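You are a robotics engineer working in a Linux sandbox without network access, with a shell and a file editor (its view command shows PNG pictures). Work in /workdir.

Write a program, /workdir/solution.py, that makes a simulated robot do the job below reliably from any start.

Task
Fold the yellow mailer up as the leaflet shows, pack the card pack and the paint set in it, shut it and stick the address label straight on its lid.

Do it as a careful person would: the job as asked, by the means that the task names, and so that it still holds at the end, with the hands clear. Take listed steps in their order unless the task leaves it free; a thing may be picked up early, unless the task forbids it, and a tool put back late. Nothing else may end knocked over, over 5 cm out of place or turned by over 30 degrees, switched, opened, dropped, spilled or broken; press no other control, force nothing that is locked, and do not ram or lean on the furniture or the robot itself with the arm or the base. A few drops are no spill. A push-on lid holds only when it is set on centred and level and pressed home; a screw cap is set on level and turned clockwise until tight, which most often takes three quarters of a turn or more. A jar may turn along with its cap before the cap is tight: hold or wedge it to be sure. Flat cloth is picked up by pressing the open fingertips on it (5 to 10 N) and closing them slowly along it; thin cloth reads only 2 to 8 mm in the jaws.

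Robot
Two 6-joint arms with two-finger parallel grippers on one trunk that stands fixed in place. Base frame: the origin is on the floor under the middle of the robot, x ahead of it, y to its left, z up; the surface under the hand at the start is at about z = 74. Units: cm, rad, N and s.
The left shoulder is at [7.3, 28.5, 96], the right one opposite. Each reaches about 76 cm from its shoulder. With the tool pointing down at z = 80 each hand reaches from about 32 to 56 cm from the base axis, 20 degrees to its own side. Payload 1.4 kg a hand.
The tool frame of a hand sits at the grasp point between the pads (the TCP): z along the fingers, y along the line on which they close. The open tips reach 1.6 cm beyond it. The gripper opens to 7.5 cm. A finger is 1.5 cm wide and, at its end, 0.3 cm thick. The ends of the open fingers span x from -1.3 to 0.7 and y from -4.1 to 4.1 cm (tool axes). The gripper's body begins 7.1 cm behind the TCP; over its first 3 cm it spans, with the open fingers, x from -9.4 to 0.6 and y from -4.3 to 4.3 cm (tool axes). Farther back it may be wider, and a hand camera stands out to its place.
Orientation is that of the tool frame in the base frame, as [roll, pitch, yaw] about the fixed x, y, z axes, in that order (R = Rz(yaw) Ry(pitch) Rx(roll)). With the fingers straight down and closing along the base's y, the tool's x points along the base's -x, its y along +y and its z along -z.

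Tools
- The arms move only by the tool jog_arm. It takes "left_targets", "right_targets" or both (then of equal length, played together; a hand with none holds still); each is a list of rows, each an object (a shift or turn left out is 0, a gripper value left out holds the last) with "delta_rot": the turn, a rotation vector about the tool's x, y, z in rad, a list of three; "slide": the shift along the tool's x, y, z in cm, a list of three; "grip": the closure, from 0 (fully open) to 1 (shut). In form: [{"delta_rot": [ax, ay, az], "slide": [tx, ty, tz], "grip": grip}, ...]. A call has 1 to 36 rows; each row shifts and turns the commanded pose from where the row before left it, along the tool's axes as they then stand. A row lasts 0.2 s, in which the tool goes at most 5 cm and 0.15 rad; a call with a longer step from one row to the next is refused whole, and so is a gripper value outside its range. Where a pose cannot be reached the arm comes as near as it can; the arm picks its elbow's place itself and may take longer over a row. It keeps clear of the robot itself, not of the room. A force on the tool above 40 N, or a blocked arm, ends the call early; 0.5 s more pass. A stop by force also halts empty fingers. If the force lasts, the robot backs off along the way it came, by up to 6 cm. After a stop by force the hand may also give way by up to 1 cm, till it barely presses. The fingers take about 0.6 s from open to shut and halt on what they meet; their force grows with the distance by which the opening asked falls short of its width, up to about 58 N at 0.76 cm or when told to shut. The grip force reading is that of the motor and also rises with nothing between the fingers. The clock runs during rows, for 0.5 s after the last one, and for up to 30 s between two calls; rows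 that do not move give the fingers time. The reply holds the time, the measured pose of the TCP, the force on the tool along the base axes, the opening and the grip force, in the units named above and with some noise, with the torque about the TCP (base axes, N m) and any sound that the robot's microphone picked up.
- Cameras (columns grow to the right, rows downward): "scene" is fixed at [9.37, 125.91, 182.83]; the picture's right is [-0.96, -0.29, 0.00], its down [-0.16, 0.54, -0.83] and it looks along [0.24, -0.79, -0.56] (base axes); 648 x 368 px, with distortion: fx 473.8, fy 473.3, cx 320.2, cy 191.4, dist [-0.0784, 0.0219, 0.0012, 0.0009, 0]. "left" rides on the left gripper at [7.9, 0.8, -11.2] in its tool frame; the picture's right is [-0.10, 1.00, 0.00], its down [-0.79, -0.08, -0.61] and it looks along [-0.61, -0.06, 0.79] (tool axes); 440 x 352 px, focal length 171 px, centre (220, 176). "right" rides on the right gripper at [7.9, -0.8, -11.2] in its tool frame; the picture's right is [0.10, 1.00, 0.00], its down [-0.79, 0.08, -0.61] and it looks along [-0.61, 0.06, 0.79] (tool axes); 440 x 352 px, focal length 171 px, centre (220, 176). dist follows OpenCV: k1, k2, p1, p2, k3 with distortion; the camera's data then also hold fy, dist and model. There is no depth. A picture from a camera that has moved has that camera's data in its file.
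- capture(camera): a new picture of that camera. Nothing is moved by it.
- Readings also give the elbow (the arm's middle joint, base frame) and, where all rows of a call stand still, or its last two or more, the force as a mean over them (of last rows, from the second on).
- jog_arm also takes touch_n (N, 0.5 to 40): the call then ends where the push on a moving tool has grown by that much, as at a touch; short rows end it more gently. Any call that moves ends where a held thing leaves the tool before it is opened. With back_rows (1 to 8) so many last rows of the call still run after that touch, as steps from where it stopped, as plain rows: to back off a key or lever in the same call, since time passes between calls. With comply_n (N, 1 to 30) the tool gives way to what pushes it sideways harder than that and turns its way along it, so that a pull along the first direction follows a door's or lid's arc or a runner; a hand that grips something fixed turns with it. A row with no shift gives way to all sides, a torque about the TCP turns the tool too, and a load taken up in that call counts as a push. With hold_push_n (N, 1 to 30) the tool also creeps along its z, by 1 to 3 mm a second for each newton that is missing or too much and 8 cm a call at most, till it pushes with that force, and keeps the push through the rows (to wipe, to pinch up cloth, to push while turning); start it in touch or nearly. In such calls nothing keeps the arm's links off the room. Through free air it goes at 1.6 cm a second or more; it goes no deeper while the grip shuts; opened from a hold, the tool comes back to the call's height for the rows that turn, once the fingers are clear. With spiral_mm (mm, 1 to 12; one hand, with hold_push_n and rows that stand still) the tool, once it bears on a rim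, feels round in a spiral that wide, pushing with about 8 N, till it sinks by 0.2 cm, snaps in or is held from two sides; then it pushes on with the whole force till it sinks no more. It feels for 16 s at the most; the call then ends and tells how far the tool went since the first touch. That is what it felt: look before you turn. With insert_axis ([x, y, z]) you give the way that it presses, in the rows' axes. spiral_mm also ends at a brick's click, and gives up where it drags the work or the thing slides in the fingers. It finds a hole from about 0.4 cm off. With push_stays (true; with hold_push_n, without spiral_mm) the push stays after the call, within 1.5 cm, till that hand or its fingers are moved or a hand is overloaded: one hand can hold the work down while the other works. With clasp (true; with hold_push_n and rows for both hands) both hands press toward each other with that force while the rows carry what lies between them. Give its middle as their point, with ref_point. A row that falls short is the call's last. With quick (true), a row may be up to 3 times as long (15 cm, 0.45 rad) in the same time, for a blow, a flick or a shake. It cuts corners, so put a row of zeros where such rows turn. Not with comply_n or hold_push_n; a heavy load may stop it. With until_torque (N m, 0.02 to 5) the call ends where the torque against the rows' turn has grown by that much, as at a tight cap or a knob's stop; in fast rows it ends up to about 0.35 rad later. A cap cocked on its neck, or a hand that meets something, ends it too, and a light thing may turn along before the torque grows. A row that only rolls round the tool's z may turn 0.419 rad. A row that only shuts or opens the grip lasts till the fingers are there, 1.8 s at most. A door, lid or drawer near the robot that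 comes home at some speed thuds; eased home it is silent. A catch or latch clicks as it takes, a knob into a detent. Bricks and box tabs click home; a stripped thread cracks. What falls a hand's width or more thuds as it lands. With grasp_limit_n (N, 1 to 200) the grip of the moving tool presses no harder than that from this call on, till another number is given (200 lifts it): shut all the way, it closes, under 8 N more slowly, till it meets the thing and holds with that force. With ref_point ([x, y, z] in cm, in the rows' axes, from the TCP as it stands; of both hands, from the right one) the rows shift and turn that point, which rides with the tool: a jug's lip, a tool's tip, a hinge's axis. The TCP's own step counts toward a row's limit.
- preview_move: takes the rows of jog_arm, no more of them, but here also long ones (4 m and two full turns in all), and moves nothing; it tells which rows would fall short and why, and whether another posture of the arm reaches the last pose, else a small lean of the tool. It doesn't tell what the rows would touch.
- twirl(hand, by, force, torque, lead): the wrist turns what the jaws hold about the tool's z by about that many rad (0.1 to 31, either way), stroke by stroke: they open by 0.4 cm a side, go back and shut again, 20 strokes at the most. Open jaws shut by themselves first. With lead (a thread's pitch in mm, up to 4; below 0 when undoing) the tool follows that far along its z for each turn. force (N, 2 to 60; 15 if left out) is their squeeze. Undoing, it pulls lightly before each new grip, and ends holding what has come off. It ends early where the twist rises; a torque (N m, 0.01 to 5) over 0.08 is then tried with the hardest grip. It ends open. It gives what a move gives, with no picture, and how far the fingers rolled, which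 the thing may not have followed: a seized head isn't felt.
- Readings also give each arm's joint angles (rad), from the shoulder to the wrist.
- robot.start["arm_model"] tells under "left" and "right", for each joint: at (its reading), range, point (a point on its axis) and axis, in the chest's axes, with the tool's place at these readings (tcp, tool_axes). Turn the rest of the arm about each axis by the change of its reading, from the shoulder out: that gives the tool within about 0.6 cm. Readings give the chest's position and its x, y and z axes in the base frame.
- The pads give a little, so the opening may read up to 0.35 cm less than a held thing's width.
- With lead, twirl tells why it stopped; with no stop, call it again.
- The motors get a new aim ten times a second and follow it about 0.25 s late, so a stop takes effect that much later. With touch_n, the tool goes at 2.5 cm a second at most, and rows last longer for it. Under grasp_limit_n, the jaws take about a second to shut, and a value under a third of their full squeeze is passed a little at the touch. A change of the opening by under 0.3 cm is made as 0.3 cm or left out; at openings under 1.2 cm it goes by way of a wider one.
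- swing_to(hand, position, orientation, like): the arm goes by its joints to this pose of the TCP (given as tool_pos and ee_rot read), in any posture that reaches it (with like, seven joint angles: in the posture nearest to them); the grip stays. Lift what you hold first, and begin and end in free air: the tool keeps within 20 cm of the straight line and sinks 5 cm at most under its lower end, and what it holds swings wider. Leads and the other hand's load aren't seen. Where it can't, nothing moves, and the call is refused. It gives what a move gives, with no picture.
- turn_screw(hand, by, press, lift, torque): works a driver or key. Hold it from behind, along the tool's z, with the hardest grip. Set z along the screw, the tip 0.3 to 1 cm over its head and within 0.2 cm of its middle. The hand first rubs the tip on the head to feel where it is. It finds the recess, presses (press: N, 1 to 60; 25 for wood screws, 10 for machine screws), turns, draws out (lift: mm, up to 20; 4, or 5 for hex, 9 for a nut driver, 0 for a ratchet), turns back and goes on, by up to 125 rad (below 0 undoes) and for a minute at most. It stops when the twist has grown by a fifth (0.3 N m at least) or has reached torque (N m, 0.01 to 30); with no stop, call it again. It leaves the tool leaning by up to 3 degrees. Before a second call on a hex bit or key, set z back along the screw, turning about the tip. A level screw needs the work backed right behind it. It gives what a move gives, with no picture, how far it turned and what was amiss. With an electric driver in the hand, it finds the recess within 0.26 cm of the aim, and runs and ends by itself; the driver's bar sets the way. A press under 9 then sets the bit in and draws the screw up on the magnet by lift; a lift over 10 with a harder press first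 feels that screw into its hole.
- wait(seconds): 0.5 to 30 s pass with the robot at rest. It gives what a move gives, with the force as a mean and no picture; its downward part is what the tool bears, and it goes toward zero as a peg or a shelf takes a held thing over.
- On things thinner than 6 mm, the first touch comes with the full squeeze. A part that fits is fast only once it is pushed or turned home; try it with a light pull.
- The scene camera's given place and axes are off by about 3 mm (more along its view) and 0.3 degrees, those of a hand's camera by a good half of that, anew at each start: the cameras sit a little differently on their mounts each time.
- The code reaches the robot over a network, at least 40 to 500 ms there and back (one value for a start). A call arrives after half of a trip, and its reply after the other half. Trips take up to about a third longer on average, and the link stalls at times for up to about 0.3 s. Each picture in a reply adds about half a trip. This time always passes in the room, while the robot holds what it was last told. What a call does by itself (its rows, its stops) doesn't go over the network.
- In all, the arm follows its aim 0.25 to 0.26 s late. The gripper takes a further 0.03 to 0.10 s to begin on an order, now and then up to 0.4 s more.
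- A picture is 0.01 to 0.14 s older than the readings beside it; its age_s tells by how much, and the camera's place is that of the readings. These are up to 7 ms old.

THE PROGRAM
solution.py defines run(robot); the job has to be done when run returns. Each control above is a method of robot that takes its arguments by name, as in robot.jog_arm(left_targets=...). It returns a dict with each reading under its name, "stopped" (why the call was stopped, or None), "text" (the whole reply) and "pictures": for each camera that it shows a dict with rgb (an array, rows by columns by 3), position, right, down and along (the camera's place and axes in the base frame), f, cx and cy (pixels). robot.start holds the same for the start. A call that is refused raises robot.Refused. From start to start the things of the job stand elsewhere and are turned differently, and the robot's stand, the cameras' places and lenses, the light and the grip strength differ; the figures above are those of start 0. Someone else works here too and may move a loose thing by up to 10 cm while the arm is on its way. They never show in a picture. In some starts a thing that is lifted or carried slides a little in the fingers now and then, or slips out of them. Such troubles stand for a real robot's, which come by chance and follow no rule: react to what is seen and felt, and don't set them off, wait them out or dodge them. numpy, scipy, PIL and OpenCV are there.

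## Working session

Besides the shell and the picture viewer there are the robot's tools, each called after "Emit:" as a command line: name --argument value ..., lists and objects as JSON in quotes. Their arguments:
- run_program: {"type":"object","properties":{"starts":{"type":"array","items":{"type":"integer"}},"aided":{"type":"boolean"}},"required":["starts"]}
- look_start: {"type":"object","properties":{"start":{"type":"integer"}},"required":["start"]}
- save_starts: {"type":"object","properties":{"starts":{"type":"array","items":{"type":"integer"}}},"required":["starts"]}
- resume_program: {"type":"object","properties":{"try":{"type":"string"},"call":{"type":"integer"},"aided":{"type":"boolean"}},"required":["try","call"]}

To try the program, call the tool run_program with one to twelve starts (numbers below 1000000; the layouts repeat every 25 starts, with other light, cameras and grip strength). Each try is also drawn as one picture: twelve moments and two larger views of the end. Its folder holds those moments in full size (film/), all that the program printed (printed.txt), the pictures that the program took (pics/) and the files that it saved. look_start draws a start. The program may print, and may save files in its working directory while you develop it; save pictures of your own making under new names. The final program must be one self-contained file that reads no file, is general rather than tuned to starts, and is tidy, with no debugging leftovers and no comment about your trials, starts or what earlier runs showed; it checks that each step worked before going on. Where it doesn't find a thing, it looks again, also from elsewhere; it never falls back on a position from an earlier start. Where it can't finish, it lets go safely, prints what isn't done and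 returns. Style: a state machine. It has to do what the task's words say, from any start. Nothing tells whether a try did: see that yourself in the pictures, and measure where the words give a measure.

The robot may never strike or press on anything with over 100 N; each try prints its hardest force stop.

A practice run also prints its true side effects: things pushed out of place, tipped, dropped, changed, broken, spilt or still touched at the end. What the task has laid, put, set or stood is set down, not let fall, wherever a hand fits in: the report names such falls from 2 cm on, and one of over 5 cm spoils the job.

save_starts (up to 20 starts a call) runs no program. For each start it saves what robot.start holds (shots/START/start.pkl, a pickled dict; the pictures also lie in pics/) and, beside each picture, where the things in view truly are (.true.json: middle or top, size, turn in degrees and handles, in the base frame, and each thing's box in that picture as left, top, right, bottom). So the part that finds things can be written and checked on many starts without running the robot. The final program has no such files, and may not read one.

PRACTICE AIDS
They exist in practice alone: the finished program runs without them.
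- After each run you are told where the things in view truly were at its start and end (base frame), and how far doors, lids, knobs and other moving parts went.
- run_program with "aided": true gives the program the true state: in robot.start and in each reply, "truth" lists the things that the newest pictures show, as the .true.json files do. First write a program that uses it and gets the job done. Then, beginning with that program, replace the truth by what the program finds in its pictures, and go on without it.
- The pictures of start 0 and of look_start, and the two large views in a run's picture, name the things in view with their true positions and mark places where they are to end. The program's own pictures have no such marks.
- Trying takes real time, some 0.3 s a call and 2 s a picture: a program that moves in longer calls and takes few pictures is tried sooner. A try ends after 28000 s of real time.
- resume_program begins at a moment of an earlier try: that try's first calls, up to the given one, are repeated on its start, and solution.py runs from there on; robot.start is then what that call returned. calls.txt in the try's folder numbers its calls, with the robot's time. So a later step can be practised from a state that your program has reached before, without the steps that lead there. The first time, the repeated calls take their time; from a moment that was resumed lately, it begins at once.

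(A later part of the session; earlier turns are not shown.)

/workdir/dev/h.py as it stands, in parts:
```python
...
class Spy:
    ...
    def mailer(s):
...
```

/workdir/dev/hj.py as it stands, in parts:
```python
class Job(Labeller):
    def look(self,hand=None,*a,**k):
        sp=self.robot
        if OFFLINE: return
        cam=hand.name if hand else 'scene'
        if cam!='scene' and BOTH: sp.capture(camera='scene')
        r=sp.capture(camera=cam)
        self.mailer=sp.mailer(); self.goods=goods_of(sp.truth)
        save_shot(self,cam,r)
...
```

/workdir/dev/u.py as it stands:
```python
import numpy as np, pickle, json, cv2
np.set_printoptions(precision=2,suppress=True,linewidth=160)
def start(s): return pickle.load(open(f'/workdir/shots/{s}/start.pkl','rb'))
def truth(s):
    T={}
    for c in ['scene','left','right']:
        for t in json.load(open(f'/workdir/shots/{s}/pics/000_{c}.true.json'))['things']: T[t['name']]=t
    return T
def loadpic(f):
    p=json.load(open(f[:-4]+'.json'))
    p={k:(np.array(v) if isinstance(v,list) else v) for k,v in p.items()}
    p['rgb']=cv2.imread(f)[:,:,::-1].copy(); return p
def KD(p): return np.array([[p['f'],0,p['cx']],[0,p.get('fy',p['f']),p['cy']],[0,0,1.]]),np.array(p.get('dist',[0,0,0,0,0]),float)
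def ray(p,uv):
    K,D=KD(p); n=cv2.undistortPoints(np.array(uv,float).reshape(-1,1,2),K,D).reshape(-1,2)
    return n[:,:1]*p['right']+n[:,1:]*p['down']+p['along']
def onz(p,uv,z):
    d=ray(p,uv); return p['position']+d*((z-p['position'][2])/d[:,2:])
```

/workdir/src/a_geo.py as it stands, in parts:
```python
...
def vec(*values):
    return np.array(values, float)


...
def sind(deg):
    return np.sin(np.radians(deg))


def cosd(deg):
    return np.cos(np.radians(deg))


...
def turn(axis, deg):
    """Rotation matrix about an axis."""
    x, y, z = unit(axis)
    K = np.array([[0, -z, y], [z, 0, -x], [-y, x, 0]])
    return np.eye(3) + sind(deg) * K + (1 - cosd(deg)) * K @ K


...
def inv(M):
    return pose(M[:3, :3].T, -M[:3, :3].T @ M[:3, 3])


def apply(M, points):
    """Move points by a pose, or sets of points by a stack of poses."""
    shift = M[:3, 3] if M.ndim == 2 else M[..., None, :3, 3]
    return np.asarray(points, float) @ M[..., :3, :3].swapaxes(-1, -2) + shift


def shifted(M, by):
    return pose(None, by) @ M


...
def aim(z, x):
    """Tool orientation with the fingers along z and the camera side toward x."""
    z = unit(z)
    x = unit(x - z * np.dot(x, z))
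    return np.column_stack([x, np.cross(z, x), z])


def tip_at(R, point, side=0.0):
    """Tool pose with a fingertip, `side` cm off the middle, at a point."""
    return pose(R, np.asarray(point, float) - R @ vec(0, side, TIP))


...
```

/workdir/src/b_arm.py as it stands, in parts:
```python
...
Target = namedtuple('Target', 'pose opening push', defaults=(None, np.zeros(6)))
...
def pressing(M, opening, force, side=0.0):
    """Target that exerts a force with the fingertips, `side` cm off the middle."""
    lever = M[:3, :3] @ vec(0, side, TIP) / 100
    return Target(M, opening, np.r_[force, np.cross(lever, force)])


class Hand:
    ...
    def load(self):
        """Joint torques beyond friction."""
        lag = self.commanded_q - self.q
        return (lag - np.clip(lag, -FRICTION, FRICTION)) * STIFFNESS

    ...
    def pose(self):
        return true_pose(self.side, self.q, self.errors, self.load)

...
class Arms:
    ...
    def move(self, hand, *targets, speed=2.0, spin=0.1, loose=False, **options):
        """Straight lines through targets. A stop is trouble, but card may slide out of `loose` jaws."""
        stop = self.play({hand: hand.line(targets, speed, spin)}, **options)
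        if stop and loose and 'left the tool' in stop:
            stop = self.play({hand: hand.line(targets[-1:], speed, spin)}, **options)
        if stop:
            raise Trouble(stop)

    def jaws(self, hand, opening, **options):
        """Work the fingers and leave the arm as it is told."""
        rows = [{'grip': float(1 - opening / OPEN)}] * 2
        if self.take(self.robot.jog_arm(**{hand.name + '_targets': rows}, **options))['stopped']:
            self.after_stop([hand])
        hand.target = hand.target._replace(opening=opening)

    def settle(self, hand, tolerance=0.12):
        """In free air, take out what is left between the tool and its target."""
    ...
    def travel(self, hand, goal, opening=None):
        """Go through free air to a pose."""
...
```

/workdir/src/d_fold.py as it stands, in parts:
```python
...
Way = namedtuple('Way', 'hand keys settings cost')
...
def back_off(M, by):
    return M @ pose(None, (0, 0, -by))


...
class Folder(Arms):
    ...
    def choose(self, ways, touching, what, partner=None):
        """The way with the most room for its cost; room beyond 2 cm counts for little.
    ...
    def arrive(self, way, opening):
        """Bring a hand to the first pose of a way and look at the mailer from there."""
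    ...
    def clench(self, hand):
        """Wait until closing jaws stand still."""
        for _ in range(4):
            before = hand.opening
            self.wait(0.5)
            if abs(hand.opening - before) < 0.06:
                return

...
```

View /workdir/v/a.png

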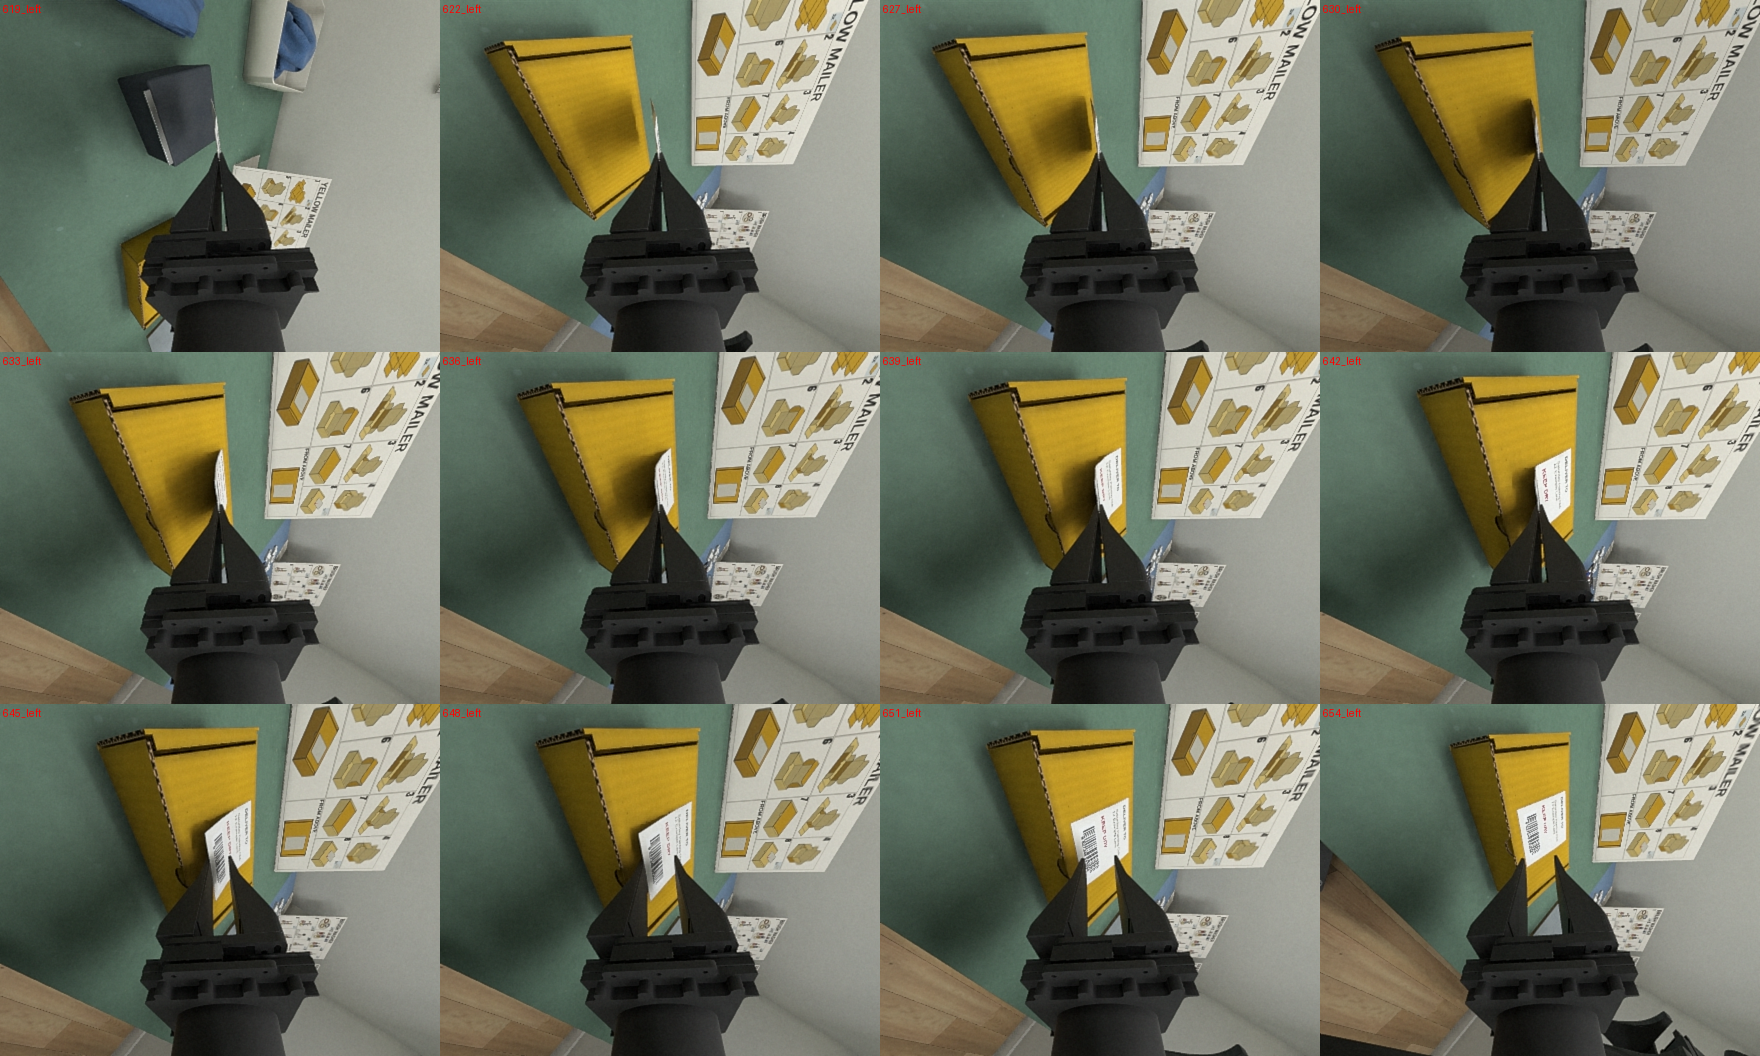

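```bash
cd /workdir; cat > src/f_label.py <<'EOF'


# ---------------------------------------------------------------- the label

LABEL = vec(7, 9)
STRIP, LID_TOP = 3.0, 6.3


def sloping(deg):
    return vec(0, cosd(deg), -sind(deg))


class Labeller(Packer):
    """Peels the label off its feeder and sticks it on the lid."""

    def label_spot(self):
        return self.mailer.place @ pose(None, (0, 0, LID_TOP))

    def on_label(self, stance, laid):
        """Tool pose in the frame of a label that is held by its near end and `laid` (0 to 1) from its far end on."""
        pitch, slant, facing = stance
        hang = pitch + 7
        bend = vec(0, LABEL[1] / 2, 0) - STRIP * (sloping(hang * (1 - laid) ** 2) + sloping(hang * (1 - laid ** 2)))
        R = aim(sloping(pitch), facing * X) @ turn(Y, slant)
        return tip_at(R, bend - (1.8 * cosd(pitch) + 0.5 * abs(sind(slant))) * sloping(pitch) + 0.3 * R[:, 0])

    def plan_peel(self):
        """A pinch on the label's free end, as flat as the arm can make it both at the feeder and at the box."""
        ways = []
        for hand, stance in product(self.hands.values(), product((38, 46, 54, 62), (0, 20, -20, 35, -35), (1, -1))):
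            here, spot = self.label @ self.on_label(stance, 1), self.label_spot()
            keys = [(back_off(here, 5), 6.5), (here, 6.5), (shifted(here, 9 * Z), 0),
                    (shifted(spot @ self.on_label(stance, 0), 3 * Z), 0), (spot @ self.on_label(stance, 1), 2.5)]
            ways.append(Way(hand, [key + (self.mailer,) for key in keys], stance, stance[0] / 40 + abs(stance[1]) / 40))
        return self.choose(ways, ['feeder', 'lid', 'tuck', 'front'], 'take the label')

    def peel(self, way):
        hand, stance = way.hand, way.settings
        self.arrive(way, 6.5)
        M = self.label @ self.on_label(stance, 1)
        self.move(hand, back_off(M, 2))
        self.settle(hand)
        self.move(hand, M, speed=0.7)
        self.jaws(hand, 0, grasp_limit_n=30)
        self.clench(hand)
        self.move(hand, *(self.label @ self.on_label(stance, t) for t in (0.8, 0.6, 0.3, 0)), speed=0.6)
        self.move(hand, shifted(hand.target.pose, 4 * Z))
        hand.cargo = np.c_[apply(inv(self.on_label(stance, 0)), list(product((-2, 2), [3.4], [1]))), np.full(2, 2)]

    def lay(self, way):
        """Touch the label's far end on the lid, roll the rest down and draw the lower finger out from under it."""
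        hand, stance = way.hand, way.settings
        self.travel(hand, shifted(self.label_spot() @ self.on_label(stance, 0), 3 * Z))
        self.look(hand)
        path = [self.label_spot() @ self.on_label(stance, t) for t in np.linspace(0, 1, 5)]
        self.move(hand, shifted(path[0], Z))
        self.settle(hand)
        self.move(hand, *path, speed=0.4)
        hand.cargo = np.zeros((0, 4))
        M = shifted(path[-1], 0.3 * Z)
        self.move(hand, Target(M, 2.2), speed=0.5, loose=True)
        self.move(hand, shifted(M, -2 * self.mailer.place[:3, 1]), shifted(M, 4 * Z - 4 * self.mailer.place[:3, 1]), speed=0.6)

    def plan_rub(self):
        ways = []
        for hand, ahead, inward, facing in product(self.hands.values(), (0, 0.2), (0, 0.2, 0.4), (1, -1)):
            R = aim(vec(0, ahead, -1), -Y) if facing > 0 else aim(vec(inward * hand.side, ahead, -1), hand.side * X)
            keys = [(self.label_spot() @ tip_at(R, (0, y, z)), 4.4, self.mailer) for y, z in ((3, 4), (3, 0), (-3, 0))]
            ways.append(Way(hand, keys, R, ahead + inward + (facing < 0)))
        return self.choose(ways, ['lid', 'tuck', 'front', 'back'], 'press the label on')

    def rub(self, way):
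        """Press the label on all over with the fingertips."""
        hand = way.hand
        self.arrive(way, 4.4)
        for opening, y in product((0.8, 4.4), (3.4, 1.1, -1.1, -3.4)):
            M = self.label_spot() @ tip_at(way.settings, (0, y, 0))
            self.move(hand, Target(shifted(M, 1.2 * Z), opening), M, *[pressing(M, opening, -10 * Z)] * 3, M,
                      shifted(M, 1.2 * Z), speed=1.2)
        self.move(hand, shifted(M, 7 * Z))
EOF
cat dev/flat.py dev/cal2.py dev/rect.py | cut -c1-220; cat dev/mont.py | head -30
```

```text
from rect import *
from scipy.optimize import least_squares
from scipy.ndimage import map_coordinates
HALF=[(0,-10.95),(0.55,-11.1),(0.95,-11.5),(1.1,-11.95),(9,-11.95),(9,-11.85),(12.3,-11.65),(14.5,-10.15),(14.5,-5.95),(15.44,-5.95),(15.44,-5.65),(16.1,-5.65),(22,-5.35),(22,5.35),(16.1,5.65),(15.44,5.65),(15.44,5.95),(
OUT=np.array(HALF+[(-x,y) for x,y in HALF[-2:0:-1]])
def samples(poly,step=0.4,minlen=1.5):
    P=[];N=[]
    for a,b in zip(poly,np.roll(poly,-1,0)):
        L=np.linalg.norm(b-a)
        if L<minlen: continue
        n=int(L/step); t=(np.arange(n)+.5)/n; t=t[(t*L>0.3)&((1-t)*L>0.3)]
        P+=list(a+np.outer(t,b-a)); N+=[[(b-a)[1]/L,-(b-a)[0]/L]]*len(t)
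    return np.array(P),np.array(N)
def yellow(rgb):
    i=rgb.astype(np.float32); return (i[...,0]-i[...,2])/(i.sum(-1)+40)
def dT(x): return T(Ro.from_rotvec(x[:3]).as_matrix(),x[3:6])
def fit(p,B,C,draw=None):
    rgb=p['rgb'].astype(np.float32); Yl=rgb[...,0]-rgb[...,2]; dark=cv2.dilate((rgb.max(-1)<62).astype(np.uint8),np.ones((3,3)))
    P2,N2=samples(OUT); N3=np.c_[N2,N2[:,0]*0]
    for rng in [25,16,8,4,3,3]:
        c=ap(inv(B),C[:3,3]); near=((c[:2]-P2)*N2).sum(1)>0
        P=ap(B,np.c_[P2,np.where(near,0.15,0.3)]); uv=proj(p,P,C); t3=np.cross(Z,N3)@B[:3,:3].T
        t=proj(p,P+.01*t3,C)-uv; n=np.c_[t[:,1],-t[:,0]]; n/=np.linalg.norm(n,axis=1)[:,None]
        n*=np.sign(((proj(p,P+.01*N3@B[:3,:3].T,C)-uv)*n).sum(1))[:,None]
        s=np.arange(-rng-1.5,rng+1.51,.5); S=uv[:,None]+s[None,:,None]*n[:,None]
        pr=map_coordinates(Yl,[S[...,1],S[...,0]],order=1,cval=np.nan); dk=map_coordinates(dark,[S[...,1],S[...,0]],order=0,cval=1)
        g=np.nan_to_num(pr[:,:-4]-pr[:,4:])*(dk[:,4:]==0); sc=s[2:-2]; i=np.clip(g.argmax(1),1,len(sc)-2); j=np.arange(len(i))
        a,b,c_=g[j,i-1],g[j,i],g[j,i+1]; off=sc[i]+.5*np.clip(.5*(a-c_)/(a-2*b+c_-1e-6),-1,1)
        ok=(b>35)&(ap(inv(C),P)[:,2]>3); E=(uv+off[:,None]*n)[ok]
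        f=lambda x:((proj(p,P[ok],C@dT(x))-E)*n[ok]).sum(1)
        r=least_squares(f,np.zeros(6),loss='cauchy',f_scale=max(.4,rng/8),x_scale=[.05]*3+[1]*3); C=C@dT(r.x)
    return C,r.fun,P2[ok],N2[ok],E
if __name__=='__main__':
    log=pickle.load(open('/workdir/runs/005_start1/log.pkl','rb')); B=T(rot(Z,-88.3),[36.7,1.4,74]); ims=[]
    for L in log:
        if L['cam']!='left': continue
        p=L['pic']; r=L['r']; M=T(Ro.from_euler('xyz',r['left_ee_rot']).as_matrix(),r['left_tool_pos']); Cr=camT(p); mount=inv(M)@Cr
        C,res,_,_,E=fit(p,B,Cr); Mt=C@inv(mount)
        print(M[:3,3],len(res),'med %.2f'%np.median(abs(res)),'dp',Mt[:3,3]-M[:3,3],'rot(base)',np.degrees(Ro.from_matrix(Mt[:3,:3]@M[:3,:3].T).as_rotvec()),mount[:3,3])
        im=rect(p,B,C); cv2.polylines(im,[np.round((OUT-[-24,31])*[30,-30]).astype(np.int32)],True,(255,0,0)); ims.append(im)
    W=ims[6].copy(); W[:600]=ims[2][:600]; W[:330]=ims[5][:330]; W[600:1000,1000:]=ims[7][600:1000,1000:]
    cv2.imwrite('/workdir/v/m.png',grid(W)[:,:,::-1])
    print(mount)
from flat import *
data=pickle.load(open('cal.pkl','rb'))
def grav(h,q):
    def U(q):
        M,P,R5=fk(h,q,True)
        return 1.3*(P[0][2]+P[1][2])/2+1.0*(P[1][2]+P[2][2])/2+.45*P[2][2]+.4*P[3][2]+.9*ap(M,[-4.0,0,-9])[2]
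    return np.array([(U(q+1e-4*e)-U(q))/1e-4 for e in np.eye(6)])*-0.098
def run(D,h,parts):
    Q=[ik(h,d[0])[0] for d in D]; G=[grav(h,q) for q in Q]; S=[np.sign(ik(h,d[3])[0]-q) for d,q in zip(D,Q)]
    sz={'dq':6,'g':6,'tool':6,'base':6,'sg':6,'dir':6,'gain':6}
    sig={'dq':[.05]*6,'g':[.02]*6,'tool':[.005]*3+[.2]*3,'base':[.01]*3+[.3]*3,'sg':[.02]*6,'dir':[.01]*6,'gain':[.02]*6}
    sg=np.concatenate([sig[p] for p in parts])
    def f(x,full=False):
        v={p:np.zeros(6) for p in sz}; v.update({p:x[6*i:6*i+6] for i,p in enumerate(parts)}); out=[]
        for d,q,g,s in zip(D,Q,G,S):
            Bs=T(None,[37,0,74])@dT(v['base'])@T(None,[-37,0,-74])
            M=Bs@fk(h,q+v['dq']+v['g']*g+v['sg']*np.tanh(g/0.1)+v['dir']*s+v['gain']*(q-[.5,.4,1.8,.6,1.57,0]))@dT(v['tool'])
            e=inv(M)@d[1]; out.append(np.r_[e[:3,3],np.degrees(Ro.from_matrix(e[:3,:3]).as_rotvec())])
        out=np.array(out)
        if full: return out,v
        return np.r_[(out/[.05,.05,.05,.15,.15,.15]).ravel(),x/sg]
    r=least_squares(f,np.zeros(6*len(parts)),loss='soft_l1',x_scale=sg); o,v=f(r.x,True)
    print(' ',parts,'rms',np.sqrt((o**2).mean(0)))
    return v
for k,D in data.items():
    D=[d for d in D if d[2]<.35]; print(k,len(D))
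    for parts in [['dq','tool','base'],['dq','tool','base','g'],['dq','tool','base','g','sg'],['dq','tool','base','g','dir'],['dq','tool','base','g','gain'],['dq','tool','base','g','sg','dir']]:
        v=run(D,k[1],parts)
    for p in parts: print('     ',p,np.degrees(v[p]) if p not in('tool','base') else np.r_[np.degrees(v[p][:3]),v[p][3:]])
from u import *
from k import *
def camT(p): return T(np.column_stack([p['right'],p['down'],p['along']]),p['position'])
def proj(p,P,C=None):
    C=camT(p) if C is None else C
    Q=ap(inv(C),P); K,D=KD(p); x=Q[...,0]/Q[...,2];y=Q[...,1]/Q[...,2]; r=x*x+y*y
    k=1+D[0]*r+D[1]*r*r+D[4]*r**3
    xd=x*k+2*D[2]*x*y+D[3]*(r+2*x*x); yd=y*k+D[2]*(r+2*y*y)+2*D[3]*x*y
    return np.stack([K[0,0]*xd+K[0,2],K[1,1]*yd+K[1,2]],-1)
def rect(p,B,C=None,s=30,z=0.3,ext=(-24,24,-14,31)):
    gx,gy=np.meshgrid(np.arange(ext[0],ext[1],1/s),np.arange(ext[3],ext[2],-1/s))
    P=ap(B,np.stack([gx,gy,gx*0+z],-1)); uv=proj(p,P,C).astype(np.float32)
    return cv2.remap(p['rgb'],uv[...,0],uv[...,1],cv2.INTER_CUBIC)
def grid(im,s=30,ext=(-24,24,-14,31),step=2):
    im=im.copy()
    for x in range(ext[0],ext[1],step):
        for y in range(ext[2],ext[3],step):
            cv2.circle(im,(int((x-ext[0])*s),int((ext[3]-y)*s)),1,(0,0,255),-1)
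        cv2.putText(im,str(x),(int((x-ext[0])*s)-8,12),0,0.4,(255,255,255))
    for y in range(ext[2],ext[3],step): cv2.putText(im,str(y),(0,int((ext[3]-y)*s)+4),0,0.4,(255,255,255))
    return im
def boxT(t): return T(rot(Z,t['yaw']),[*t['centre'][:2],74])
if __name__=='__main__':
    # align several scene views on each other and take the median
    ims=[]
    for s in [2,3,7,12,13,14,18,20,23,9,6]:
        ims.append(rect(start(s)['pictures']['scene'],boxT(truth(s)['yellow mailer'])))
    def yel(i): i=i.astype(np.float32); return np.clip(((i[...,0]-i[...,2])/(i.sum(-1)+30)-0.1)*5,0,1)
    ref=yel(ims[6]); out=[]
    for im in ims:
        W=np.eye(2,3,dtype=np.float32)
        _,W=cv2.findTransformECC(cv2.GaussianBlur(ref,(0,0),6),cv2.GaussianBlur(yel(im),(0,0),6),W,cv2.MOTION_EUCLIDEAN)
        print(W[:,2]/30); a=cv2.warpAffine(im,W,im.shape[1::-1],flags=cv2.INTER_LINEAR+cv2.WARP_INVERSE_MAP).astype(float)
        out.append(a*200/np.median(a[900:950,700:740,0]))
    cv2.imwrite('/workdir/v/m.png',grid(np.clip(np.median(out,0),0,255).astype(np.uint8))[:,:,::-1])
import sys
from PIL import Image, ImageDraw
def mont(files,out,cols=3,scale=1.0,rot=False,crop=None):
    ims=[]
    for f in files:
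        im=Image.open(f).convert('RGB')
        if crop: im=im.crop(crop)
        if rot and im.width<=440: im=im.rotate(180)
        im=im.resize((int(im.width*scale),int(im.height*scale)),Image.LANCZOS)
        ImageDraw.Draw(im).text((3,3),f.split('/')[-1][:-4],fill=(255,0,0))
        ims.append(im)
    w=max(i.width for i in ims);h=max(i.height for i in ims)
    W=Image.new('RGB',(w*min(cols,len(ims)),h*((len(ims)+cols-1)//cols)))
    for i,im in enumerate(ims): W.paste(im,((i%cols)*w,(i//cols)*h))
    W.save(out)
if __name__=='__main__':
    import argparse
    a=argparse.ArgumentParser();a.add_argument('f',nargs='+');a.add_argument('-o',default='/workdir/v/m.png');a.add_argument('-c',type=int,default=3);a.add_argument('-s',type=float,default=1);a.add_argument('-r',action='store_true');a.add_argument('--crop',type=int,nargs=4)
    x=a.parse_args();mont(x.f,x.o,x.c,x.s,x.r,x.crop)
```

```bash
cd /workdir; for r in runs/0[3-6]*; do n=$(ls $r/shot_*.pkl 2>/dev/null | wc -l); [ $n -gt 0 ] && echo -n "$r:$n[$(ls $r/shot_*.pkl | head -1 | tr -dc 0-9 | tail -c 3)-$(ls $r/shot_*.pkl | tail -1 | tr -dc 0-9 | tail -c 3)] "; done; echo; cat > dev/sm.py <<'EOF'
import sys,pickle,numpy as np,cv2
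ims=[]
for f in sys.argv[3:]:
    d=pickle.load(open(f,'rb')); im=np.ascontiguousarray(d['pic']['rgb'][::-1,::-1,::-1]); cv2.putText(im,f[5:8]+':'+f[-7:-4]+d['cam'][0],(3,14),0,.5,(0,0,255)); ims.append(im[90:])
c=int(sys.argv[2]); ims+=[0*ims[0]]*(-len(ims)%c)
cv2.imwrite(sys.argv[1],np.vstack([np.hstack(ims[i:i+c]) for i in range(0,len(ims),c)]))
EOF
```

```text
runs/030_start1:11[003-090] runs/031_start1:13[003-094] runs/032_start1:6[041-081] runs/033_start1:13[041-108] runs/034_start1:36[003-223] runs/035_start1:7[004-068] runs/036_start1:31[004-198] runs/037_start1:14[201-302] runs/038_start1:1[211-211] runs/039_start1:8[211-264] runs/040_start1:10[211-289] runs/041_start1:16[203-316] runs/042_start1:1[279-279] runs/043_start1:3[279-302] runs/044_start1:2[305-312] runs/046_start1:2[305-316] runs/047_start1:3[318-330] runs/048_start1:4[303-319] runs/049_start1:1[329-329] runs/053_start1:1[324-324] runs/054_start1:2[324-341] runs/055_start1:2[324-343] runs/056_start1:2[280-295] runs/057_start1:1[335-335] runs/058_start1:10[372-407] runs/060_start1:9[323-370] runs/061_start1:2[409-412] runs/062_start1:4[416-439] runs/063_start1:16[416-530] runs/064_start1:2[507-527] runs/065_start1:4[531-540] runs/066_start1:7[531-554] runs/067_start1:11[557-589] 
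```

```bash
cd /workdir; python3 dev/sm.py v/a.png 4 $(ls runs/036_start1/shot_*.pkl | tail -24); python3 dev/sm.py v/b.png 4 $(ls runs/041_start1/shot_*.pkl | head -8) $(ls runs/060_start1/shot_*.pkl| head -8) $(ls runs/063_start1/shot_*.pkl | tail -12)
```

```text
(no output)
```

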